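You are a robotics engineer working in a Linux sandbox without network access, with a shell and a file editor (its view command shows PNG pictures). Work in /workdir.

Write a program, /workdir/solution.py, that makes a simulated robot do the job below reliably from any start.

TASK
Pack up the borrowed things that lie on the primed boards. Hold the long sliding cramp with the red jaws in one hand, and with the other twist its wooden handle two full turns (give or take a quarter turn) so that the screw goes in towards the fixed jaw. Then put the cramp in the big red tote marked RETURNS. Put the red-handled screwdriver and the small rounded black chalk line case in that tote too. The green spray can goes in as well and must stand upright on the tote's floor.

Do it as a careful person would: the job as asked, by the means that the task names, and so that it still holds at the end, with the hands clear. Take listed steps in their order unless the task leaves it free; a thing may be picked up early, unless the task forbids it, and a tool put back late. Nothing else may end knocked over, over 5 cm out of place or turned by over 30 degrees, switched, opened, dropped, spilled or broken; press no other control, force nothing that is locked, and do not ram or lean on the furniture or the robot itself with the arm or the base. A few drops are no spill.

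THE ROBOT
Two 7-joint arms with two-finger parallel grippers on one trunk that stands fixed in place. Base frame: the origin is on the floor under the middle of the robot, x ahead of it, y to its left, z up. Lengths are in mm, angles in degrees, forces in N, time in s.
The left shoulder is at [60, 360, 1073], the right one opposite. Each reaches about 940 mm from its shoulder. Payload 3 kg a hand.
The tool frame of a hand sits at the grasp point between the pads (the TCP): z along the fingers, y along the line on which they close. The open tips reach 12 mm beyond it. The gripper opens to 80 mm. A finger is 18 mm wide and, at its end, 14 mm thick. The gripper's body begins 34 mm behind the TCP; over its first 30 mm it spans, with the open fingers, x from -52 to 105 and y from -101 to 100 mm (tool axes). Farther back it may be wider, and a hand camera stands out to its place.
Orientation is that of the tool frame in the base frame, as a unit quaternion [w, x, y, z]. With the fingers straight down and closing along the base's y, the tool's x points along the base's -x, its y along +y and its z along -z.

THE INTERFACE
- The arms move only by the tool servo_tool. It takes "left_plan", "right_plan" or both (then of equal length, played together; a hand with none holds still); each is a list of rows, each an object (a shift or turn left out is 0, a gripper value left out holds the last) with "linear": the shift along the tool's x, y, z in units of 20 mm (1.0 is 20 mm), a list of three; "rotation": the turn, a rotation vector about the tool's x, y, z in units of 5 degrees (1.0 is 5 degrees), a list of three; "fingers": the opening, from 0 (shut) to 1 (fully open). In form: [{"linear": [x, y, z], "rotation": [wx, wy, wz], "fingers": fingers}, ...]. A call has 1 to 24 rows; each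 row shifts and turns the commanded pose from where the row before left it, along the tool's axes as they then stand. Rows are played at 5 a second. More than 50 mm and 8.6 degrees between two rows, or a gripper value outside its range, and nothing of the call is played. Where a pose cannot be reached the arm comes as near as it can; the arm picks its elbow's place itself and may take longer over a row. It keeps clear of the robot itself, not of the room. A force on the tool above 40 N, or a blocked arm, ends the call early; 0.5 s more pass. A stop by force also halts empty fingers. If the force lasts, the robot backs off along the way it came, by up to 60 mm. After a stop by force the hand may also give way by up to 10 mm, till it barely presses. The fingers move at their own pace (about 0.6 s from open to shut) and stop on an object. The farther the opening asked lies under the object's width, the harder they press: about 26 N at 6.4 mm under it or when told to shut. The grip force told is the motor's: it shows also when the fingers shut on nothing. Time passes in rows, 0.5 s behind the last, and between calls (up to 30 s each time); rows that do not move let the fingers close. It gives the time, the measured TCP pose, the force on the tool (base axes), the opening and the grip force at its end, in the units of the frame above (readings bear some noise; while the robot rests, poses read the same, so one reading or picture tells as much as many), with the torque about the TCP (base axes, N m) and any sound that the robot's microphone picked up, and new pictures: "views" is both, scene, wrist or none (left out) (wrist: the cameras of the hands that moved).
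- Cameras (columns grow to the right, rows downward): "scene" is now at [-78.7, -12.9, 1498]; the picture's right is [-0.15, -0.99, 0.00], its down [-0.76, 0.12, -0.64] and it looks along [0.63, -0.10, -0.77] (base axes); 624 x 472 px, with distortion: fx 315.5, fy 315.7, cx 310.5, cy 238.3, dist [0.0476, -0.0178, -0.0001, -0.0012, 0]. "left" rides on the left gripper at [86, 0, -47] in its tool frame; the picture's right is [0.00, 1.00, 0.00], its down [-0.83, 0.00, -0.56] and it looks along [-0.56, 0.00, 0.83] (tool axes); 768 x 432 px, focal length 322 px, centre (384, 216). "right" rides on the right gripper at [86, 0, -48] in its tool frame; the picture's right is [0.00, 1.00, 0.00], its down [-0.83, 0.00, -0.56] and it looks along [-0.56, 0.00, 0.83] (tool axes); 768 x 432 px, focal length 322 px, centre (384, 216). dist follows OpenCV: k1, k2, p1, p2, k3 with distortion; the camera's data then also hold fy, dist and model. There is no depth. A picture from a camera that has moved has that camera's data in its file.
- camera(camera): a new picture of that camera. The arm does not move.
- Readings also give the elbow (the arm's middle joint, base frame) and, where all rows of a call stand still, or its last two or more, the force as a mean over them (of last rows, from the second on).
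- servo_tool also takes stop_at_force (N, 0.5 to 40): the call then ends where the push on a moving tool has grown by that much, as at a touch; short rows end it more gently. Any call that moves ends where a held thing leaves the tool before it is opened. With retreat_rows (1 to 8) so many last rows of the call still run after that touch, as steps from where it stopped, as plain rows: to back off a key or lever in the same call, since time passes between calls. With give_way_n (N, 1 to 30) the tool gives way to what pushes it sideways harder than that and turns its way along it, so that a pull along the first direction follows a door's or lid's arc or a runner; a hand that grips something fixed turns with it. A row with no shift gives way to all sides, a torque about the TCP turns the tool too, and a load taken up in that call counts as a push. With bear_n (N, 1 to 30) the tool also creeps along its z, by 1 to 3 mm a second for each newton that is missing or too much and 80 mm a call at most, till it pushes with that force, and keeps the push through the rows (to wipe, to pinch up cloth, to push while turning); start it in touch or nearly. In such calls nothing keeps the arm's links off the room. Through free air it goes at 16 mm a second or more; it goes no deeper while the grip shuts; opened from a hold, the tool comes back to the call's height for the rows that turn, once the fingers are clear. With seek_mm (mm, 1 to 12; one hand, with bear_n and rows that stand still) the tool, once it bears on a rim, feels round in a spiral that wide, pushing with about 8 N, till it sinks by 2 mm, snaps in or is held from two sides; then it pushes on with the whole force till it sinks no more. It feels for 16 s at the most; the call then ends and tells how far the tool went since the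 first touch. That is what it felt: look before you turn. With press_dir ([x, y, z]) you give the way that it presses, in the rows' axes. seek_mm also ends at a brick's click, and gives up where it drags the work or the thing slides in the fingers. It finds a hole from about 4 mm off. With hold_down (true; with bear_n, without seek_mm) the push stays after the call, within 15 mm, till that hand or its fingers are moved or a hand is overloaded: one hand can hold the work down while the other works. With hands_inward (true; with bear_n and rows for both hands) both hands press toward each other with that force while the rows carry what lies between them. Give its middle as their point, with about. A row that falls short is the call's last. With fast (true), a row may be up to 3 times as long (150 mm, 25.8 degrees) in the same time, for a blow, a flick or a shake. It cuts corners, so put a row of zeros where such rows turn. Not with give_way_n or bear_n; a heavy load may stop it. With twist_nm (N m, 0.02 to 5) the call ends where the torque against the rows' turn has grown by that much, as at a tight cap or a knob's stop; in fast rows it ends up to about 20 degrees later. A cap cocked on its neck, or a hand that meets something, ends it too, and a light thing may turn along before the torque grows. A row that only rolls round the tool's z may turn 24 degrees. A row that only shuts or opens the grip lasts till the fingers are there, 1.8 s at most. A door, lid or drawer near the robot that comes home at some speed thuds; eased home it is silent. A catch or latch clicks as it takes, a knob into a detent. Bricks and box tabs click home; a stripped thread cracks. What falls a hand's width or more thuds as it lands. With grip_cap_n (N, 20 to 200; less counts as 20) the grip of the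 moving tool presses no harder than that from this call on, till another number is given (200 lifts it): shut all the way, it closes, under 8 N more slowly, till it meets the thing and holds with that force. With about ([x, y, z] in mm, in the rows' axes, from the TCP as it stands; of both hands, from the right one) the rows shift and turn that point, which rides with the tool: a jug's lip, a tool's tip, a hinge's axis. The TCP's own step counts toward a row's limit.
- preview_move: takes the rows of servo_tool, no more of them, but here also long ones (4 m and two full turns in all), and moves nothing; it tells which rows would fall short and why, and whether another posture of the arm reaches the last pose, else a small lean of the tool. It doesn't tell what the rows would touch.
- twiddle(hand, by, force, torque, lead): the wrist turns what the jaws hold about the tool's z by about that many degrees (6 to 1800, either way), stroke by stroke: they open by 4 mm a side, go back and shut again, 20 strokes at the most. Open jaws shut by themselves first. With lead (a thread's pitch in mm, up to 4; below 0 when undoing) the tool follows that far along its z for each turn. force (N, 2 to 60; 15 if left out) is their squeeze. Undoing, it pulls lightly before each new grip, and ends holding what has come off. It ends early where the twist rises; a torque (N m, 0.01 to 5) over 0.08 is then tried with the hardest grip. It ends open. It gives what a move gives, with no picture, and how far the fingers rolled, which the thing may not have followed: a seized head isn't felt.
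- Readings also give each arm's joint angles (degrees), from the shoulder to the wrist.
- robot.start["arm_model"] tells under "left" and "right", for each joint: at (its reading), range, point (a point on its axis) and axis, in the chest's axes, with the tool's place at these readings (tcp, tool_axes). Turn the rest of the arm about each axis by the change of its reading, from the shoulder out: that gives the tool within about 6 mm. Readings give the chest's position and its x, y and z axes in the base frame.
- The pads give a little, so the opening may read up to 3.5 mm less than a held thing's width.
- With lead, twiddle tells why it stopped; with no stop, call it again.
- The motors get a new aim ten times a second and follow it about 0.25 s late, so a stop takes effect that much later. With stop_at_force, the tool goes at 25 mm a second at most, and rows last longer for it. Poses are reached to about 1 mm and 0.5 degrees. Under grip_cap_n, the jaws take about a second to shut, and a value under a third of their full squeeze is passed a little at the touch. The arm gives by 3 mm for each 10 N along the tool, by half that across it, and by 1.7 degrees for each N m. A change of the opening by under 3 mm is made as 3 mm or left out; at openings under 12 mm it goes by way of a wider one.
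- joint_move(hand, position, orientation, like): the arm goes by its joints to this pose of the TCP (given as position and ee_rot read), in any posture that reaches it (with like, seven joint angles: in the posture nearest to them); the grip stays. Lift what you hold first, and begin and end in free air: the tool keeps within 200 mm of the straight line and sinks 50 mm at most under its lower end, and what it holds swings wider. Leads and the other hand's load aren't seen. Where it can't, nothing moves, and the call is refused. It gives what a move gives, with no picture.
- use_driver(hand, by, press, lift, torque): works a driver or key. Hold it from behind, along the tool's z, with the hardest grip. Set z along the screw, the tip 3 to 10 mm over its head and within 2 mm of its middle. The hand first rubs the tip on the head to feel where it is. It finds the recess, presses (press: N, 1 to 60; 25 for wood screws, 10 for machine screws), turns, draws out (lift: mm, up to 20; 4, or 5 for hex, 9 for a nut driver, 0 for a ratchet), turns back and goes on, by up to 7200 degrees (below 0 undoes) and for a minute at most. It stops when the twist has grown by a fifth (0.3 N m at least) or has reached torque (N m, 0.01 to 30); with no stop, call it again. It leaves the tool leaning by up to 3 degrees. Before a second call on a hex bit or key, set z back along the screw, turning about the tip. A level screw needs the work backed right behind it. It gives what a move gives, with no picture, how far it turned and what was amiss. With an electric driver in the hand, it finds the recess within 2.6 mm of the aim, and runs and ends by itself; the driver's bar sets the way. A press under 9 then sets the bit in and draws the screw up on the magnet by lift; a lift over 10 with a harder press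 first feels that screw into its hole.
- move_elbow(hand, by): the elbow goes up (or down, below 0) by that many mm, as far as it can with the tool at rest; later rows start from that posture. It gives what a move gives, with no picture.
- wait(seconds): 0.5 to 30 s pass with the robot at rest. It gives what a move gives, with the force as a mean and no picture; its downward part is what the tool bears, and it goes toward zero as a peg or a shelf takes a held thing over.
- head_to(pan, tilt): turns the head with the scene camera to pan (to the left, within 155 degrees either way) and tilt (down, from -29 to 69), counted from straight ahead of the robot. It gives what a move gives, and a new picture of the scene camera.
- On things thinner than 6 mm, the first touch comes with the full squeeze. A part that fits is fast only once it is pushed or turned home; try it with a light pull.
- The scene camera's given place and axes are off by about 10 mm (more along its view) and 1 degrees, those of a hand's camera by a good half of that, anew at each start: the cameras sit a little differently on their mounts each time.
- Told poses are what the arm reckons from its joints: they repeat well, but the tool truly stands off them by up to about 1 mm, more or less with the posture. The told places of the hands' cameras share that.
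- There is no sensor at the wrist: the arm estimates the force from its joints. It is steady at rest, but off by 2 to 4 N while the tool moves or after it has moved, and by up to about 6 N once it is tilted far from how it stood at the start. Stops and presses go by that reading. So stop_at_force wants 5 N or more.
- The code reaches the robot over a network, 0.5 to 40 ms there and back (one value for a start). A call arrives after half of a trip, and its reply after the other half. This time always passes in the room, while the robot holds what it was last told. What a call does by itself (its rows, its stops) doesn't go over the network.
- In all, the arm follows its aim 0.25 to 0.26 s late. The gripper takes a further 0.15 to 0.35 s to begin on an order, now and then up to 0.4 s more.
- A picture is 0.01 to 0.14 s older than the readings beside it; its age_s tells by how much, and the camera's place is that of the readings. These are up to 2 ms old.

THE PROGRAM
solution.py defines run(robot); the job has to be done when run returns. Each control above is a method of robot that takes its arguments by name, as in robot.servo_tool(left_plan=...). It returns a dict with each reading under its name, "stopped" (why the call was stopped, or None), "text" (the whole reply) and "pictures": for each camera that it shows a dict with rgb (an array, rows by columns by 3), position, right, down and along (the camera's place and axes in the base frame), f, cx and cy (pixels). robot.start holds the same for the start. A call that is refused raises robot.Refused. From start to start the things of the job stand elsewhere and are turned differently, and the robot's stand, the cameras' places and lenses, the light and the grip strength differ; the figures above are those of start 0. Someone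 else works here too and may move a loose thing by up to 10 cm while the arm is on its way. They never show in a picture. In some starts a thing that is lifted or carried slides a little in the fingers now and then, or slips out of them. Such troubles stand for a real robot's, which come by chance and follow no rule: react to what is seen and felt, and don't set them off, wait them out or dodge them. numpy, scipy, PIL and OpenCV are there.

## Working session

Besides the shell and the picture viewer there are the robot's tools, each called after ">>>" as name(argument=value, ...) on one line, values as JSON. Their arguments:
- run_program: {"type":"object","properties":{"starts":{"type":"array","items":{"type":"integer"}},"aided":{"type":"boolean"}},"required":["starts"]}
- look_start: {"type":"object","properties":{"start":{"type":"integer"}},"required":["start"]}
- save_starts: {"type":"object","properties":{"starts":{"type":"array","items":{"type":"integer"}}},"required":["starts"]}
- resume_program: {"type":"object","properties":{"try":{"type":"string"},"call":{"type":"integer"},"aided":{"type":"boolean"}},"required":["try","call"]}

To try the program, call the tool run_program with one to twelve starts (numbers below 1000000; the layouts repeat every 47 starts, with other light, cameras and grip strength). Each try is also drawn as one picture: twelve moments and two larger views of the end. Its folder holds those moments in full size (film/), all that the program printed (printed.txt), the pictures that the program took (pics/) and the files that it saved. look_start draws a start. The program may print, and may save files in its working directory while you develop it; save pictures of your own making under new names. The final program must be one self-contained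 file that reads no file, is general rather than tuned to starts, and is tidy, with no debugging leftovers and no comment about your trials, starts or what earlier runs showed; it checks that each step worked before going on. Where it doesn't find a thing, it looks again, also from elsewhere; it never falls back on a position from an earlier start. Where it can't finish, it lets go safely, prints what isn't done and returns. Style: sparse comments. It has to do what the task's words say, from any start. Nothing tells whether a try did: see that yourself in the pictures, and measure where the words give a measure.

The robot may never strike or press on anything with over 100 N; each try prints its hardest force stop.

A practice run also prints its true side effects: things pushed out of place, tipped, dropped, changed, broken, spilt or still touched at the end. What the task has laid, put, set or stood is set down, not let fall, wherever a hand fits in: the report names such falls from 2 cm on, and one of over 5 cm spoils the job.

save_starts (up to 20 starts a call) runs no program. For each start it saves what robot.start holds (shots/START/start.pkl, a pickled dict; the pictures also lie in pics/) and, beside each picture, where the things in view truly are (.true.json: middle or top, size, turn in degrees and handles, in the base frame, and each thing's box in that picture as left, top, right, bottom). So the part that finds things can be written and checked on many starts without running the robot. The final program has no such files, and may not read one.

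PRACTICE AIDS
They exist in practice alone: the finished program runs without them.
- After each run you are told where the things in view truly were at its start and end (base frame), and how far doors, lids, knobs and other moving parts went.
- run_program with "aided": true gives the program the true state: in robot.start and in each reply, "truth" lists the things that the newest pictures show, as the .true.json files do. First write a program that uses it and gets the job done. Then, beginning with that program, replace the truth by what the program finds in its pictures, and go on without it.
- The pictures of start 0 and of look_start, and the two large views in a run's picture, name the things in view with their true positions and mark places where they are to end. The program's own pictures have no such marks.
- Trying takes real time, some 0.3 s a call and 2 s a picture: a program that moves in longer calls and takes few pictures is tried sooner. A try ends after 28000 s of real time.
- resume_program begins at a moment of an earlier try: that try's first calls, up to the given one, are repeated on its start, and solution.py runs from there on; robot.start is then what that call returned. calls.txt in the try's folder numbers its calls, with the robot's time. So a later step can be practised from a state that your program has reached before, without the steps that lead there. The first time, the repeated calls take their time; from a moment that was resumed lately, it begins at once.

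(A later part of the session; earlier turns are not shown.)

```bash
cd /workdir; ls; wc -l src/*; cat mk.sh; cat src/a_geometry*; cat src/b_things*
```

```text
__pycache__
dev
mk.sh
pics
runs
shots
solution.py
src
src_bak1
src_bak2
src_bak3
src_bak4
src_bak5
start0
tab.py
  125 src/a_geometry.py
  239 src/b_things.py
  312 src/c_vision.py
  172 src/d_arm.py
  276 src/e_plan.py
  612 src/f_job.py
 1736 total
#!/bin/sh
cd /workdir; cat src/[a-f]_*.py "$@" > solution.py; python -m py_compile solution.py && wc -l solution.py
"""Screw the cramp's handle in by two turns, then pack the borrowed things in the RETURNS tote.

Poses are 4x4 matrices in the base frame (mm, degrees); most helpers also take stacks of them.
"""
from collections import namedtuple
from contextlib import suppress
from functools import partial

import cv2
import numpy as np
from numpy.linalg import inv, norm
from scipy.spatial.transform import Rotation

X, Y, Z = np.eye(3)
DOWN = np.diag([-1.0, 1.0, -1.0, 1.0])
BOARD = 812.0
HANDS = ('right', 'left')
OTHER = {'left': 'right', 'right': 'left'}
rng = np.random.default_rng(0)


class Setback(Exception):
    """A step did not work out and has to be tried afresh."""


class Impasse(Setback):
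    """No way was found to do a step."""


class Blocked(Impasse):
    """No hand gets at a thing where it lies."""


# ---------------------------------------------------------------- geometry

def frame(axes, origin):
    pose = np.eye(4)
    pose[:3, :3], pose[:3, 3] = np.transpose(axes), origin
    return pose


def shift(x=0.0, y=0.0, z=0.0):
    offset = np.stack(np.broadcast_arrays(x, y, z), -1)
    pose = np.tile(np.eye(4), offset.shape[:-1] + (1, 1))
    pose[..., :3, 3] = offset
    return pose


def spin(vector):
    vector = np.asarray(vector, float)
    pose = np.tile(np.eye(4), vector.shape[:-1] + (1, 1))
    turned = Rotation.from_rotvec(vector.reshape(-1, 3), degrees=True).as_matrix()
    pose[..., :3, :3] = turned.reshape(vector.shape + (3,))
    return pose


def turn(axis, degrees):
    return spin(np.asarray(degrees, float)[..., None] * axis)


def rotation_of(pose):
    """Rotation vector in degrees."""
    r = pose[..., :3, :3]
    skew = (r - r.swapaxes(-1, -2))[..., [2, 0, 1], [1, 2, 0]] / 2
    sine = norm(skew, axis=-1, keepdims=True) + 1e-12
    cosine = (np.trace(r, axis1=-2, axis2=-1)[..., None] - 1) / 2
    return skew / sine * np.degrees(np.arctan2(sine, cosine))


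def heading(pose):
    return np.degrees(np.arctan2(pose[1, 0], pose[0, 0]))


def twist_of(pose):
    """The part of its turn that is about z, in degrees."""
    return np.degrees(np.arctan2(pose[..., 1, 0] - pose[..., 0, 1], pose[..., 0, 0] + pose[..., 1, 1]))


def between(at, corners):
    """Points along a line through the corners, which are numbered from 0."""
    count = corners.shape[-2]
    return np.array([np.interp(at, range(count), corner) for corner in np.eye(count)]).T @ corners


def carried(pose, points):
    return points @ pose[..., :3, :3].swapaxes(-1, -2) + pose[..., None, :3, 3]


def carried_balls(pose, balls):
    centres = carried(pose, balls[:, :3])
    radii = np.broadcast_to(balls[:, 3:], centres.shape[:-1] + (1,))
    return np.concatenate([centres, radii], -1)


def grid(*axes):
    return [values.ravel() for values in np.meshgrid(*axes, indexing='ij')]


def box_gap(balls, boxes):
    """Least distance from a set of balls (x, y, z, radius) to boxes (pose, half sizes)."""
    least = np.full(balls.shape[:-1], 999.0)
    centres = balls[..., :3].reshape(-1, 3).T
    for pose, half in boxes:
        over = np.abs(pose[:3, :3].T @ (centres - pose[:3, 3:])) - np.reshape(half, (3, 1))
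        distance = np.sqrt((over.clip(0) ** 2).sum(0)) + over.max(0).clip(max=0)
        least = np.minimum(least, distance.reshape(least.shape))
    return (least - balls[..., 3]).min(-1)


def turned_on_the_spot(poses, degrees):
    return poses @ spin(degrees[..., None] * poses[..., 2, :3])


def gap_from_above(balls, others):
    """Least distance that the balls keep from the others as they come straight down."""
    offset = balls[..., :, None, :3] - others[:, :3]
    offset[..., 2] = (offset[..., 2] - balls[..., :, None, 3]).clip(0)
    return (norm(offset, axis=-1) - balls[..., :, None, 3] - others[:, 3]).min((-1, -2))


def ball_gap(a, b):
    square = ((a[..., :, None, :3] ** 2).sum(-1) + (b[..., None, :, :3] ** 2).sum(-1)
              - 2 * a[..., :3] @ b[..., :3].swapaxes(-1, -2))
    return (np.sqrt(square.clip(0)) - a[..., :, None, 3] - b[..., None, :, 3]).min((-1, -2))


# ---------------------------------------------------------------- the things

# Where fingers may close. The hand may tilt about the line of closing, or lean along it.
Site = namedtuple('Site', 'point closing width tilts cost leans', defaults=(0, (0,)))


class Part:
    """A convex piece of one colour; core and ring hold a few points inside and around it."""

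    def __init__(self, colour, points):
        self.colour, self.points = colour, points
        low, high = points.min(0), points.max(0)
        half = (high - low) / 2
        inset = np.minimum(half, np.where(half < 0.7 * half.max(), 20, 12))
        self.core = (low + high) / 2 + np.unique(np.stack(grid(*[(-1, 0, 1)] * 3), 1) * (half - inset), axis=0)
        around = np.delete(np.stack(grid((-1, 0, 1), (-1, 0, 1), [0]), 1), 4, 0)
        self.ring = (low + high) / 2 + around * (half + 12 + half[2] / 2) if half.min() < 50 else np.empty((0, 3))


def block(colour, xs, ys, zs):
    sides = [np.linspace(low, high, 2 + int((high - low) / 90)) for low, high in (xs, ys, zs)]
    return Part(colour, np.stack(grid(*sides), 1))


def lathe(colour, profile, axis=0, centre=(0, 0, 0)):
    angle = np.radians(np.arange(0, 360, 15))
    rings = [np.c_[np.full(len(angle), at), r * np.cos(angle), r * np.sin(angle)] for at, r in profile]
    return Part(colour, np.roll(np.vstack(rings), axis, 1) + centre)


def pebble(colour, half, radius):
    up, around = np.radians(grid(np.arange(11.25, 90, 22.5), np.arange(11.25, 90, 22.5)))
    corner = np.subtract(half, radius) + radius * np.c_[
        np.cos(up) * np.cos(around), np.cos(up) * np.sin(around), np.sin(up)]
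    signs = np.stack(grid((-1, 1), (-1, 1), (-1, 1)), 1)
    return Part(colour, (signs[:, None] * corner).reshape(-1, 3))


class Thing:
    """A rigid thing made of convex parts, its origin in its middle."""
    stances = [(np.eye(4), range(0, 360, 10))]  # how it may lie, and the headings to try
    spread = (7, 7, 2, 1, 1, 7)  # of a first guess: shifts, then turns
    tumbled = (8, 8, 8, 6, 6, 8)  # of a guess after it may have fallen
    seating = (5, 5, 0.5, 0.3, 0.3, 4)  # of a pose that lies flat on the boards
    pitches = (0,)  # at which it may be laid in the tote
    cruise = 35  # how high it is carried over the boards

    def __init__(self, name, parts):
        self.name, self.parts = name, parts
        self.labels = [part for part in parts if part.colour == 'pale']  # too faint to measure by
        self.marked = [part for part in parts if part.colour and part not in self.labels]
        self.coloured = [part for part in self.marked if part.colour != 'steel']
        self.points = np.vstack([part.points for part in parts])
        self.height = -self.points[:, 2].min()
        self.pose, self.sunk = None, 0  # how much higher a hand has to come from, as for a thing in the tote
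        self.shapes, balls = [], []
        for part in parts:
            low, high = part.points.min(0), part.points.max(0)
            middle, half = (low + high) / 2, (high - low) / 2
            self.shapes.append((shift(*middle), half))
            radius = np.sort(half)[1]
            reach = np.eye(3)[half.argmax()] * (half.max() - radius)
            count = 1 + int(np.ceil(2 * norm(reach) / max(radius, 10)))
            balls += [[*(middle + k * reach), radius] for k in np.linspace(-1, 1, count)]
        self.balls = np.array(balls)

    def boxes(self):
        return [(self.pose @ place, half) for place, half in self.shapes]

    def opening(self, width):
        """How far the fingers open to take it where it is that wide."""
        return min(width + (18 if self.sunk else 32), 80)

    def bottom(self):
        return carried(self.pose, self.points)[:, 2].min()

    def ground(self, point):
        """The height of what it lies on, below a point of its own."""
        if abs(self.pose[2, 2]) < 0.99:
            return self.bottom()
        return carried(self.pose, np.array([[*point[:2], 0]]))[0, 2] - self.height

    def stance(self):
        """The stance nearest to how it is turned now, on a floor at height 0."""
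        nearest = max((stance for stance, _ in self.stances), key=lambda stance: stance[2, :3] @ self.pose[2, :3])
        return shift(z=-carried(nearest, self.points)[:, 2].min()) @ nearest

    def seated(self):
        """The pose, laid flat on the boards."""
        stance = self.stance()
        return shift(*self.pose[:2, 3], BOARD) @ turn(Z, heading(self.pose @ inv(stance))) @ stance

    def distance(self, pose):
        """How far its coloured parts are from where they are at that pose."""
        points = np.vstack([part.core for part in self.coloured])
        return norm(carried(self.pose, points)[:, None] - carried(pose, points), axis=2).min(1).max()


class Cramp(Thing):
    """x runs from the fixed jaw to the handle, y from the screw to the bar."""
    stances = [(turn(X, over), range(0, 360, 3)) for over in (0, 180)]
    spread = (7, 7, 2, 1, 2, 3)
    tumbled = (8, 8, 7, 6, 3, 3)
    seating = (5, 5, 1.5, 1, 2, 2)
    cruise = 80
    HOLD = (-36, 30)  # on the bar, beside the point of balance
    ENDS = ((-189.5, 160), (204, -210))  # along x: an end of the bare bar, and what stays down when that is lifted
    HANDLE = (148, -28, 0)
    PITCH = 2.0

    def __init__(self):
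        axis = (0, -28, 0)
        self.handle = lathe('wood', [(91, 7), (140, 10.4), (163, 10.2), (170.5, 5.3)], centre=axis)
        super().__init__('cramp', [
            self.handle,
            block('red', (-210, -189.5), (-42, 42), (-10.3, 10.3)),
            block('red', (49.5, 71.5), (-42, 42), (-10.3, 10.3)),
            block('steel', (-190, 204), (21, 39), (-4, 4)),
            block(None, (204, 210.5), (18, 42), (-6, 6)),
            lathe(None, [(20, 8.5), (31, 8.5), (90, 5)], centre=axis)])

    def face(self):
        """1, or -1 when it is upside down."""
        return np.sign(self.pose[2, 2])

    def facing(self, poses):
        """The poses or, when it is upside down, their mirror images in the x-z plane."""
        return np.diag([1, self.face(), 1, 1]) @ poses @ np.diag([1, 1, self.face(), 1])

    def sites(self):
        return [Site((*self.HOLD, -4 * self.face()), Y, 18, (0, 10, 20, 28))]

    def end_sites(self, end):
        return [Site((end - np.sign(end) * inset, 30, -2 * self.face()), Y, 18, tilts)
                for inset, tilts in ((16, (0, 15)), (21, (30,)), (26, (42,)))]

    def rake_sites(self):
        return [Site((at, 30, -4 * self.face()), Y, 18, (0, 20, 35)) for at in (-30, -5)]

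    def rake_faces(self):
        """Where it can push a thing, along the x of each of these poses."""
        return self.facing(shift(-189.5, -24 * self.face()) @ turn(Y, [0, 9, 18]))

    def screw_in(self, degrees):
        self.handle.points[:, 0] -= self.PITCH * degrees / 360

    def tipped(self, pivot, height):
        """The pose, tipped about the pivot until the middle of the bar is that high."""
        rise = max(height - carried(self.pose, np.array([[*self.HOLD, 0]]))[0, 2], 0)
        hinge = shift(pivot, 0, -self.height * self.face())
        return self.pose @ hinge @ turn(Y, self.face() * np.degrees(rise / (pivot - self.HOLD[0]))) @ inv(hinge)


class Screwdriver(Thing):
    """x runs from the handle to the tip."""
    pitches = (0, 0, 5, 9, 13)

    def __init__(self):
        super().__init__('screwdriver', [
            lathe('scarlet', [(-117, 6.6), (-107, 12.7), (-70, 12.6), (-18, 8.2)]),
            lathe('steel', [(-18, 2.5), (117, 2.5)])])

    def sites(self):
        return [Site((at, 0, 0), Y, 25, (0, 15, 30, 45), cost) for at, cost in ((-55, 0), (-68, 0.4))]

    def rake_sites(self):
        return [Site((at, 0, 0), Y, 25, (0, 30, 45, 55), cost) for at, cost in ((-68, 0), (-92, 0.5))]

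    def rake_faces(self):
        return shift(78) @ turn(Z, [-90, 90, -90, 90]) @ turn(Y, [0, 0, -10, -10])


class ChalkLine(Thing):
    stances = [(np.eye(4), range(0, 180, 20))]
    spread = (7, 7, 2, 1, 1, 15)
    tumbled = (8, 8, 8, 4, 4, 15)

    def __init__(self):
        super().__init__('chalk line', [pebble('black', (34.5, 19.3, 22.5), 14.6)])

    def sites(self):
        tilts = (0, 15, 30, 40, 50, 58)
        askew = [Site((0, 0, -6), turn(Z, by)[:3, 1], 40, tilts, abs(by) / 20) for by in (0, -15, 15)]
        return askew + [Site((0, 0, -6), X, 70, tilts, 1.2)]


class Can(Thing):
    stances = [(np.eye(4), [0]), (turn(Y, 90), range(0, 360, 15))]

    def __init__(self):
        super().__init__('spray can', [
            lathe('green', [(8.5, 27.8), (89.7, 26.5)], axis=2),
            lathe('pale', [(-90, 28), (8.5, 28)], axis=2)])

    def sites(self):
        if not self.upright():
            return [Site((0, 0, at), self.across(), 56, tilts, abs(at) / 30, (0, -12, 12, -23, 23))
                    for at, tilts in ((-50, (30,)), (-20, (0, 15)), (0, (0, 15)), (20, (0, 15)), (50, (30,)))]
        return [Site((0, 0, 90 - depth), turn(Z, by)[:3, 1], 56, tilts) for by in range(0, 180, 15)
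                for depth, tilts in ((29, (0,)), (22, (20,)), (19, (35,)), (17, (50, 65, 80)))]

    def across(self):
        return np.cross(self.pose[2, :3], Z)

    def upright(self):
        return self.pose[2, 2] > 0.9

    def standing_up(self):
        """Poses that tip it up onto its foot, within the place where it lies."""
        level = np.cross(self.pose[:3, 2], Z)
        level /= norm(level)
        angles = np.linspace(0, np.degrees(np.arccos(self.pose[2, 2])), 7)
        poses = shift(*self.pose[:3, 3]) @ turn(level, angles) @ inv(shift(*self.pose[:3, 3])) @ self.pose
        return shift(z=self.bottom() - carried(poses, self.points)[..., 2].min(1)) @ poses


class Tote(Thing):
    stances = [(np.eye(4), range(0, 180, 15))]
    spread = tumbled = (14, 14, 1, 0.1, 0.1, 4)
    seating = (5, 5, 0.5, 0.1, 0.1, 1.5)
    INNER = np.array([176.0, 156.0])
    FLOOR, RIM = -96.0, 100.0

    def __init__(self):
        foot, rim = pebble(None, (179, 158.5, 9), 9).points, pebble(None, (182, 162, 9), 9).points
        corners = np.vstack([foot * (1, 1, 0) - 100 * Z, rim * (1, 1, 0) + 99 * Z])
        walls = block(None, (-176, 176), (-156, 156), (-99, 99)).points
        super().__init__('tote', [Part('brick', np.vstack([np.unique(corners, axis=0), walls]))])
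        self.shapes = ([(shift(x=side * 179), (3, 162, 100)) for side in (-1, 1)]
                       + [(shift(y=side * 159), (182, 3, 100)) for side in (-1, 1)])

    def holds(self, thing):
        points = carried(inv(self.pose) @ thing.pose, thing.points)
        return (np.abs(points[:, :2]) < self.INNER + 12).all() and points[:, 2].max() < self.RIM


PADS = [Part('black', np.array([[x, side * y, z] for x in (-6.5, 7.7) for y, z in (
    (39.3, -6.5), (48 + x / 10, -6.5), (39.3, 10.5), (50, 10.5))])) for side in (-1, 1)]
```

```bash
cd /workdir; cat src/d_arm*; cat src/e_plan*
```

```text
# ---------------------------------------------------------------- the arms

PALM = np.array([[0, y, -55, 21] for y in range(-81, 82, 18)]
                + [[0, y, -84, 27] for y in (-76, -38, 0, 38, 76)]
                + [[90, 0, -60, 23], [60, 0, -78, 12], [-34, 0, -58, 21], [0, -65, -130, 27], [0, 65, -130, 27]]
                + [[0, 0, z, 48] for z in range(-135, -256, -30)], float)
# Back along the forearm from the wrist, aside, radius.
FOREARM = np.array([[0, 0, 58], [0, 40, 58], [0, 82, 56], [45, 95, 42], [80, 90, 38], [115, 82, 39],
                    [150, 68, 44], [185, 45, 54], [225, 5, 64], [280, 0, 66], [330, 0, 62]], float)


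def finger_balls(opening):
    return np.array([[0, side * (opening / 2 + out), z, radius] for side in (-1, 1)
                     for out, z, radius in ((6, 3, 9), (8, -10, 10), (13, -24, 13))], float)


class Arm:
    """Kinematics of one arm, for stacks of joint angles."""

    def __init__(self, start, hand):
        model = start['arm_model'][hand]
        chest = frame(start['chest axes'], start['chest position'])
        self.zero = np.array(model['at'])
        self.low, self.high = np.array(model['range'], float).T
        self.low[[3, 5]] = 24, 20  # neither past full stretch nor folded onto the forearm
        self.points = carried(chest, np.array(model['point']))
        self.axes = np.array(model['axis']) @ chest[:3, :3].T
        self.axes /= norm(self.axes, axis=1, keepdims=True)
        self.skews = np.array([np.cross(np.eye(3), axis) for axis in self.axes])
        self.tool = chest @ frame(model['tool_axes'], model['tcp'])
        self.tool[:3, :3] = Rotation.from_matrix(self.tool[:3, :3]).as_matrix()
        self.shoulder = self.points[0]
        self.side = self.axes[0, 2]
        self.parked = np.array([-25.0, -35, 0, 115, 0, 80, -25])

    def fk(self, q):
        """Tool poses, and a point on each joint's axis with that axis."""
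        angle = np.radians(np.reshape(q, (-1, 7)) - self.zero)[..., None, None]
        turns = np.eye(3) + np.sin(angle) * self.skews + (1 - np.cos(angle)) * (self.skews @ self.skews)
        pose = np.tile(np.eye(4), (len(angle), 1, 1))
        points, axes = np.empty((2, len(angle), 7, 3))
        for i in range(7):
            points[:, i] = pose[:, :3, :3] @ self.points[i] + pose[:, :3, 3]
            axes[:, i] = pose[:, :3, :3] @ self.axes[i]
            pose[:, :3, :3] = pose[:, :3, :3] @ turns[:, i]
            pose[:, :3, 3] = points[:, i] - pose[:, :3, :3] @ self.points[i]
        return pose @ self.tool, points, axes

    def ik(self, goal, q, steps, relax=False):
        """Least joint motion from q to the goals, as the servo makes it; relax also shuns the limits."""
        for step in range(steps + 1):
            tool, points, axes = self.fk(q)
            miss = goal[:, :3, 3] - tool[:, :3, 3]
            askew = rotation_of(goal[:, :3, :3] @ tool[:, :3, :3].swapaxes(1, 2))
            if step == steps:
                return q, norm(miss, axis=1) + 3 * norm(askew, axis=1)
            error = np.hstack([miss / 300, np.radians(askew)])
            columns = np.concatenate([np.cross(axes, tool[:, None, :3, 3] - points) / 300, axes], 2)
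            rows = columns.swapaxes(1, 2)
            ease = np.zeros_like(q)
            if relax and step < steps - 6:
                ease = -0.3 * ((2 * q - self.high - self.low) / (self.high - self.low)) ** 7
                ease[:, 3] = 0
                error -= (rows @ ease[..., None])[..., 0]
            pull = np.linalg.solve(rows @ columns + 5e-4 * np.eye(6), error[..., None])
            change = ease + (columns @ pull)[..., 0]
            change /= np.maximum(1, np.abs(change).max(1, keepdims=True) / 0.4)
            q = np.clip(q + np.degrees(change), self.low, self.high)

    def seeds(self, goal):
        """Five postures for each goal, with the elbow in different places."""
        offset = goal[:, :3, 3] - self.shoulder
        bearing = self.side * np.degrees(np.arctan2(offset[:, 1], offset[:, 0]))
        stretch = norm(offset, axis=1)[:, None]
        swivel = np.array([0, -35, 35, -70, 70]) + rng.uniform(-15, 15, (len(goal), 1))
        q = np.zeros((len(goal), 5, 7))
        q[..., 0], q[..., 2] = bearing[:, None] - 0.7 * swivel, swivel
        q[..., 1] = np.interp(stretch, (400, 900), (10, 60))
        q[..., 3] = np.interp(stretch, (400, 900), (135, 60))
        q[..., 4], q[..., 5] = -0.5 * swivel, 110
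        q = q.reshape(-1, 7)
        tool, _, axes = self.fk(q)
        roll = twist_of(inv(tool) @ np.repeat(goal, 5, 0)) * np.sign((axes[:, 6] * tool[:, :3, 2]).sum(1))
        middle = (self.low[6] + self.high[6]) / 2
        q[:, 6] = (roll - middle + 180) % 360 - 180 + middle
        return np.clip(q, self.low, self.high)

    def in_reach(self, goal):
        shoulder = carried(inv(goal), self.shoulder[None])[..., 0, :]
        return np.hypot(shoulder[..., 2] + 207, np.hypot(shoulder[..., 0], shoulder[..., 1]) - 88) < 719

    def balls(self, q, at_tool):
        """Balls that cover the arm, followed by the given ones that ride on the tool."""
        tool, points, axes = self.fk(q)
        elbow, wrist = points[:, 3:4], points[:, 4:5]
        back = axes[:, 4:5] * np.sign((axes[:, 4:5] * (elbow - wrist)).sum(2, keepdims=True))
        centres = np.concatenate([
            wrist + FOREARM[:, :1] * back + self.side * FOREARM[:, 1:2] * axes[:, 5:6],
            (wrist + carried(tool, -207 * Z[None])) / 2,
            elbow + [[-45], [45]] * axes[:, 3:4],
            self.shoulder + 0.75 * (points[:, 2:3] - self.shoulder)], 1)
        radii = np.broadcast_to(np.r_[FOREARM[:, 2], 56, 66, 66, 70][:, None], centres.shape[:2] + (1,))
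        links = np.concatenate([centres, radii], 2)
        balls = np.concatenate([links, carried_balls(tool, at_tool)], 1)
        return balls.reshape(np.shape(q)[:-1] + balls.shape[1:])


class Rig:
    """The robot's controls, in terms of poses."""

    def __init__(self, robot):
        self.robot, self.state = robot, dict(robot.start)
        self.arms = {hand: Arm(robot.start, hand) for hand in HANDS}

    def call(self, control, **arguments):
        try:
            self.state.update(getattr(self.robot, control)(**arguments))
        except self.robot.Refused as refusal:
            raise Setback(f'{control} was refused: {refusal}') from None
        return self.state['stopped']

    def tool(self, hand):
        axes = Rotation.from_quat(np.roll(self.state[f'{hand}_ee_rot'], -1)).as_matrix().T
        return frame(axes, self.state[f'{hand}_position'])

    def joints(self, hand):
        return np.array(self.state[f'{hand}_joint angles'])

    def width(self, hand):
        return self.state[f'{hand}_width']

    def force(self, hand):
        return np.array(self.state[f'{hand}_contact_force'])

    def play(self, hand, rows, **options):
        for first in range(0, len(rows), 24):
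            stopped = self.call('servo_tool', **{f'{hand}_plan': rows[first:first + 24]}, **options)
            if stopped:
                return stopped
        return None

    def grip(self, hand, opening):
        if opening and abs(opening - self.width(hand)) <= 2:
            return None
        return self.play(hand, [{'fingers': min(opening / 80, 1.0)}])

    def line(self, hand, *goals, step=30.0, angle=7.6, opening=None, **options):
        """Straight through the goals; returns why it stopped short, if it did."""
        rows, pose = [], self.tool(hand)
        for goal in goals:
            move = inv(pose) @ goal
            vector, offset = rotation_of(move), move[:3, 3]
            count = int(max(norm(offset) / step, norm(vector) / angle)) + 1
            for k in range(count):
                linear = offset @ spin(vector * k / count)[:3, :3] / count
                rows.append({'linear': (linear / 20).tolist(), 'rotation': (vector / count / 5).tolist()})
            pose = goal
        if opening is not None:
            rows[0]['fingers'] = opening / 80
        return self.play(hand, rows, **options)

    def swing(self, hand, q):
        """By the joints to this posture or, if that is refused, by the servo along the same way."""
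        tools = self.arms[hand].fk(np.linspace(self.joints(hand), q, 9)[1:])[0]
        orientation = np.roll(Rotation.from_matrix(tools[-1, :3, :3]).as_quat(), 1)
        try:
            return self.call('joint_move', hand=hand, position=tools[-1, :3, 3].tolist(),
                             orientation=orientation.tolist(), like=q.tolist())
        except Setback:
            return self.line(hand, *tools)


# ---------------------------------------------------------------- planning

Grip = namedtuple('Grip', 'thing pose width')  # pose: the tool in the thing's frame
Plan = namedtuple('Plan', 'merit grip path q')
TRUNK = (shift(-120, 0, 1100), (90, 110, 600))
NOTHING = np.empty((0, 4))
STROKE = 90
SWING = np.array([50, 40, 50, 50, 70, 70, 120])  # the most that the joints turn in one move
FAR_SWING = 2.5 * SWING
MARGIN = 4  # the least clearance of a plan
APART = (0, 0, 0, 10)  # and what the arms keep from each other on top of it


def best(plans):
    return max(filter(None, plans), key=lambda plan: plan.merit, default=None)


def best_hand(plans):
    return max(filter(plans.get, HANDS), key=lambda hand: plans[hand].merit, default=None)


def load_of(grip):
    return carried_balls(inv(grip.pose), grip.thing.balls) if grip else NOTHING


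class Space:
    """One arm among what it has to keep clear of."""

    def __init__(self, arm, boxes, balls):
        self.arm, self.boxes, self.balls = arm, boxes + [TRUNK], balls

    def beside(self, arm, q):
        """The same, with the other arm in these postures as well."""
        return Space(self.arm, self.boxes[:-1], np.vstack([self.balls, *(arm.balls(q, PALM) + APART)]))

    def gap(self, balls):
        return np.minimum(box_gap(balls, self.boxes), ball_gap(balls, self.balls))

    def clearance(self, q, tip, low=False):
        """tip holds the balls of fingers and load; with low, these may touch the boards."""
        balls = self.arm.balls(q, np.vstack([PALM, tip]))
        raised = balls[..., :-len(tip), :] if low else balls
        own = ball_gap(*np.split(balls[..., len(FOREARM) + 1:, :], [3], -2))
        return np.minimum(np.minimum(self.gap(balls), own), (raised[..., 2] - raised[..., 3]).min(-1) - BOARD)

    def trace(self, paths, anchor, tip):
        """For each tool path, the best joint path and its merit, which is -inf where there is none."""
        arm, length = self.arm, paths.shape[1]
        goals = np.repeat(paths, 5, 0)
        q, miss = np.zeros((len(goals), length, 7)), np.zeros((len(goals), length))
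        q[:, anchor], miss[:, anchor] = arm.ik(goals[:, anchor], arm.seeds(paths[:, anchor]), 26, True)
        for i in [*range(anchor + 1, length), *range(anchor - 1, -1, -1)]:
            q[:, i], miss[:, i] = arm.ik(goals[:, i], q[:, i - np.sign(i - anchor)], 5)
        slack = np.minimum(q - arm.low, arm.high - q).min((1, 2))
        sound = (miss.max(1) < 1.5) & (slack > 4) & (np.abs(np.diff(q, axis=1)).max((1, 2), initial=0) < 45)
        room = np.full(len(q), -1.0)
        if sound.any():
            room[sound] = self.clearance(q[sound], tip, low=True).min(1)
        strain = np.abs(q[:, anchor, [2, 4]]).sum(1) / 400
        merit = np.where(room > MARGIN, np.sqrt(room.clip(0, 20) / 20) + np.sqrt(slack.clip(0, 25) / 25) - strain, -np.inf)
        chosen = 5 * np.arange(len(paths)) + merit.reshape(-1, 5).argmax(1)
        return q[chosen], merit[chosen]

    def choose(self, paths, anchor, tip, bonus=0.0, grip=None):
        """The best of the paths as a plan, or None."""
        keep = self.arm.in_reach(paths).all(1)
        if not keep.any():
            return None
        q, merit = self.trace(paths[keep], anchor, tip)
        merit += np.broadcast_to(bonus, keep.shape)[keep]
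        i = merit.argmax()
        return Plan(merit[i], grip, paths[keep][i], q[i]) if np.isfinite(merit[i]) else None

    def route(self, start, goal, tip, laden):
        """Postures that lead from start to goal through free air."""
        ends = np.array([start, goal])
        near = self.clearance(ends, tip)
        share = np.linspace(0, 1, 25)
        wanted = np.minimum(40, np.minimum(near[0] - 1 + 150 * share, near[1] - 1 + 150 * share[::-1]))
        straight = np.linspace(start, goal, 4)
        spread = np.array([1, 1.2, 1, 1, 0.7, 0.7, 0.5]) * np.array([0, 1, 1, 0])[:, None]
        tries = straight[None]
        for size in (30, 25, 15, 10, 0):
            q = between(3 * share, tries)
            short = (wanted - self.clearance(q, tip)).clip(0).max(1)
            cost = norm(np.diff(tries, axis=1), axis=2).sum(1) + 10 * short
            if laden:
                up = self.arm.fk(q)[0][:, 2, :3].reshape(len(q), -1, 3)
                sway = norm(up - np.linspace(up[0, 0], up[0, -1], len(share)), axis=2).max(1)
                cost += 500 * (sway - 0.3).clip(0)
            i = cost.argmin()
            if short[i] < 3 and len(tries) == 1:
                return ends[1:]
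            if not size:
                break
            noise = rng.normal(size=(70, 4, 7)) * 0.6 + rng.normal(size=(70, 1, 7))
            noise *= spread * size * rng.uniform(0.2, 1, (70, 1, 1))
            noise[0] = 0
            tries = tries[i] + noise
            tries[:, 1:3] = tries[:, 1:3].clip(self.arm.low + 6, self.arm.high - 6)
        if self.clearance(q[i], tip).min() < min(8, near.min() - 3):
            raise Setback('there is no free way for the arm')
        return tries[i, 1:]

    def skim(self, start, plan, tip, spots):
        """Postures that take a load level to one of the spots and only there up, to join the plan's path."""
        arm, grip = self.arm, plan.grip.pose
        entry, spot, rise, early = grid((0, 1, 3), range(len(spots) + 2), (0, 45), (0.5, 1))
        first, last = arm.fk(start)[0][0] @ inv(grip), (plan.path[entry] @ inv(grip))[:, :3, 3]
        spots, low = np.vstack([first[:2, 3], last[0, :2], spots])[spot], first[2, 3] + rise
        corners = np.stack(np.broadcast_arrays(first[:3, 3], first[:3, 3] + np.outer(rise, Z), np.c_[spots, low],
                                               np.c_[spots, np.maximum(low, last[:, 2])], last), 1)
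        at = np.array([0, 1, 1.2, 1.4, 1.6, 1.8, 2, 2.5, 3, 3.25, 3.5, 3.75, 4])
        share = between(at, np.outer(early, (0, 0, 1, 1, 0))[..., None] + np.eye(5)[:, 4:])
        blend = (start + share * (plan.q[entry, None] - start)).reshape(-1, 7)
        poses = turn(Z, twist_of(arm.fk(blend)[0] @ inv(first @ grip))) @ first
        poses[:, :3, 3] = between(at, corners).reshape(-1, 3)
        q, miss = (values.reshape(len(entry), len(at), -1) for values in arm.ik(poses @ grip, blend, 10))
        q[:, -1] = plan.q[entry]
        moves = np.abs(np.diff(q, axis=1)).max(2)
        exposure = (norm(np.diff(corners[..., :2], axis=1), axis=2) * (corners[:, 1:, 2] - first[2, 3] + 35)).sum(1)
        cost = exposure + 20 * moves.sum(1)
        cost[(miss.max((1, 2)) > 3) | (np.abs(np.diff(q, axis=1)) > 0.6 * SWING).any((1, 2)) | (np.minimum(q - arm.low, arm.high - q).min((1, 2)) < 3)] = np.inf
        for i in np.argsort(cost)[:np.isfinite(cost).sum()]:
            room = self.clearance(between(np.arange(0, len(at) - 0.9, 1 / 3), q[i]), tip)
            if room.min() > min(room[0], room[-1], 16) - 1:
                gone = np.cumsum(moves[i]) // 14
                return q[i, 1:][((at[1:] % 1 == 0) | (np.diff(gone, prepend=0) > 0)) & (moves[i] > 0.2)]
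        return None


def grips_on(thing, pose, sites):
    """All ways to take the thing at that pose, each with its cost."""
    grips, points = [], carried(pose, thing.points)
    for point, closing, width, tilts, cost, leans in sites:
        ground, point = thing.ground(point), carried(pose, np.array([point], float))[0]
        near = np.vstack([point, points[norm((points - point)[:, :2], axis=1) < 40]])
        closing = pose[:3, :3] @ closing
        yaw = np.degrees(np.arctan2(-closing[0], closing[1]))
        for tilt, lean, flip in zip(*grid(sorted({*tilts, *np.negative(tilts)}), leans, (0, 180))):
            tool = shift(*point) @ turn(Z, yaw + flip) @ turn(X, lean) @ turn(Y, tilt) @ DOWN
            slants = np.abs(tool[2, :3])
            off_board = (ground + 1 + slants @ (9, 54, 12) - point[2]) / max(slants[2], 0.5)
            off_palm = ((point - near) @ tool[:3, 2]).max() - 31
            grip = Grip(thing, inv(pose) @ tool @ shift(z=-max(off_board, off_palm, 0)), width)
            if ball_gap(carried_balls(grip.pose, PALM), thing.balls) > 3:
                grips.append((grip, cost + (tilt / 80) ** 2 + (lean / 25) ** 2))
    return grips


def pick_paths(tool, sunk=0):
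    """In along the fingers, then straight up; the grasp is the fourth pose."""
    heights = [sunk, 0, 0, 0, 35, 75 + sunk / 2, 120 + sunk]
    return shift(z=heights) @ tool[..., None, :, :] @ shift(z=[-90, -55, -25, 0, 0, 0, 0])


def pick_plans(space, thing, pose=None, sites=None):
    pose = thing.pose if pose is None else pose
    options = [(grip, cost) for grip, cost in grips_on(thing, pose, sites or thing.sites())
               if space.arm.in_reach(pose @ grip.pose)]
    plans = []
    for width in {grip.width for grip, _ in options}:
        alike = [option for option in options if option[0].width == width]
        paths = pick_paths(pose @ np.array([grip.pose for grip, _ in alike]), thing.sunk)
        q, merit = space.trace(paths, 3, finger_balls(thing.opening(width)))
        plans += [Plan(merit[i] - cost, grip, paths[i], q[i])
                  for i, (grip, cost) in enumerate(alike) if np.isfinite(merit[i])]
    return sorted(plans, key=lambda plan: -plan.merit)


def put_plan(space, others, picks, rests, rise, cost):
    """The best pick together with a way straight down to a resting pose, as a pair of plans.

    others are the balls to keep off; rests are poses to start the search from; cost rates any pose near them.
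    """
    thing = picks[0].grip.thing
    grips = np.array([pick.grip.pose for pick in picks])
    merits = np.array([pick.merit for pick in picks])
    fingers = finger_balls(max(pick.grip.width for pick in picks) + 14)
    used = rng.integers(len(picks), size=len(rests))
    found = []
    for size in (14, 7, 3, 0):
        tool = rests @ grips[used]
        keep = space.arm.in_reach(tool @ shift(z=3))
        rests, used, tool = rests[keep], used[keep], tool[keep]
        if not keep.any():
            break
        hand = carried_balls(tool, np.vstack([PALM, fingers]))
        load = carried_balls(rests, thing.balls)
        hand_room = box_gap(hand, space.boxes) - MARGIN
        load_room = np.minimum(box_gap(load, space.boxes), gap_from_above(load, others)) - MARGIN
        value = merits[used] - cost(rests) + np.minimum(hand_room, 25) / 25 + np.minimum(load_room, 30) / 30
        value += np.minimum(hand_room, load_room).clip(max=4) / 4 - (twist_of(rests @ inv(thing.pose)) / 180) ** 2
        order = np.argsort(-value)
        kinds = np.c_[used, rests[:, :2, 3] // 80, rests[:, :2, 0] // 0.5]
        top = order[np.sort(np.unique(kinds[order], axis=0, return_index=True)[1])][:80]
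        found += [(value[i], used[i], tool[i]) for i in top[:50] if size < 14 and min(hand_room[i], load_room[i]) > 0]
        again = np.repeat(top, 20)
        x, y, yaw = rng.normal(size=(3, len(again))) * size
        rests, used = shift(x, y) @ turned_on_the_spot(rests[again], 0.7 * yaw), used[again]
    if not found:
        return None
    value, used, tool = map(np.array, zip(*found))
    paths = shift(z=rise * np.array([1, 0.75, 0.5, 0.3, 0.12, 0])) @ tool[:, None]
    q, merit = space.trace(paths, 5, fingers)
    merit -= (((q[:, 0] - np.array([pick.q[-1] for pick in picks])[used]) / FAR_SWING) ** 2).sum(1)
    i = (merit + value).argmax()
    if np.isfinite(merit[i]):
        return picks[used[i]], Plan(merit[i] + value[i], picks[used[i]].grip, paths[i], q[i])
    return None


def cramp_rests(tote, cramp):
    """The cramp is too long to lie flat: its fixed jaw goes into a corner, then its end is lowered."""
    poses = []
    for pitch, gap, height in ((30, 22, 235), (30, 22, 120), (30, 22, 14), (30, 2, 6), (24, 2, 1),
                               (18, 2, 0), (14, 2, 0), (10, 2, 0)):
        tilted = turn(Z, 35.8) @ turn(Y, -pitch)
        corner = carried(tilted, cramp.points).min(0)
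        poses.append(shift(*(np.r_[gap - tote.INNER, tote.FLOOR + height] - corner)) @ tilted)
    return tote.pose @ turn(Z, [[0], [180]]) @ cramp.facing(poses)


def rake_plan(space, others, walls, picks, thing, cost):
    """The best pick of a rake, with a sweep that pushes the thing to a cheaper place."""
    rake = picks[0].grip.thing
    bearing, length = rng.uniform((60, 40), (300, 170), (900, 2)).T
    way = shift(*thing.pose[:2, 3], BOARD + rake.height + 10) @ turn(Z, bearing)
    rear = carried(inv(way) @ thing.pose, thing.points)[..., :1].min(1)
    pushed = np.outer(length, (0, 0, 0, 0.5, 1, 1, 1))
    heights = (2 * thing.height + 40) * np.array([1, 0.5, 0, 0, 0, 0, 1])
    poses = (way[:, None] @ shift(rear + pushed - (14, 14, 14, 0, 0, 10, 10), 0, heights)
             @ inv(rng.choice(rake.rake_faces(), len(way)))[:, None])
    places = way[:, None] @ shift(pushed[:, 3:5]) @ inv(way)[:, None] @ thing.pose
    swept = np.concatenate([carried_balls(poses[:, 2:5], rake.balls).reshape(len(way), -1, 4),
                            carried_balls(places, thing.balls).reshape(len(way), -1, 4)], 1)
    free = np.minimum(gap_from_above(swept, others), box_gap(swept, walls)) > 12
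    free &= cost(places[:, 1]) < cost(thing.pose[None]) - 1
    bonus = -cost(places[free, 1]) - length[free] / 200
    plans = [(pick, space.choose(poses[free] @ pick.grip.pose, 2, finger_balls(25), bonus + pick.merit, pick.grip))
             for pick in picks]
    return max((pair for pair in plans if pair[1]), key=lambda pair: pair[1].merit, default=None)


def stand_plan(space, can):
    """Takes the fallen can by its cap, tips it up and draws back; the grasp is the fourth pose."""
    grips = [grip for grip, _ in grips_on(can, can.pose, [Site((0, 0, 72), can.across(), 56, (0, 20, 35, 50, 60))])]
    if not grips:
        return None
    tools = can.standing_up() @ np.array([grip.pose for grip in grips])[:, None]
    paths = np.concatenate([pick_paths(tools[:, 0])[:, :3], tools, tools[:, -1:] @ shift(z=[-30, -70])], 1)
    plan = space.choose(paths, 6, finger_balls(80))
    return plan and plan._replace(grip=Grip(can, inv(can.pose) @ plan.path[3], 56))


def twist_paths(cramp_pose, middle):
    """In to the handle, one stroke, and out again."""
    angles = np.add.outer(middle, STROKE * np.array([0.5, 0.5, 0.5, 0.25, 0, -0.25, -0.5, -0.5, -0.5]))
    away = shift(z=[-90, -45, 0, 0, 0, 0, 0, -45, -90])
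    return cramp_pose[..., None, :, :] @ shift(*Cramp.HANDLE) @ turn(X, angles + 180) @ away


def twist_plan(holder, twister, grip):
    """Where one hand is to hold the cramp so that the other can work its handle."""
    x, y, z, yaw, roll, middle = rng.uniform((340, -60, 1010, 60, 15, 65), (480, 160, 1130, 130, 65, 115), (160, 6)).T
    poses = shift(x, y, z) @ turn(Z, yaw) @ grip.thing.facing(turn(X, -roll))
    held, held_merit = holder.trace((poses @ grip.pose)[:, None], 0, np.vstack([finger_balls(18), load_of(grip)]))
    top = np.argsort(-held_merit)[:60]
    q, merit = twister.trace(twist_paths(poses[top], middle[top]), 4, finger_balls(80))
    apart = ball_gap(twister.arm.balls(q, PALM), holder.arm.balls(held[top], PALM)).min(1)
    merit += held_merit[top] + np.where(apart > 15, np.minimum(apart, 60) / 50, -np.inf)
    merit += (x[top] - z[top]) / 300  # low and well over the boards
    i = merit.argmax()
    return Plan(merit[i], grip, poses[top[i]] @ grip.pose, held[top[i]]) if np.isfinite(merit[i]) else None
```

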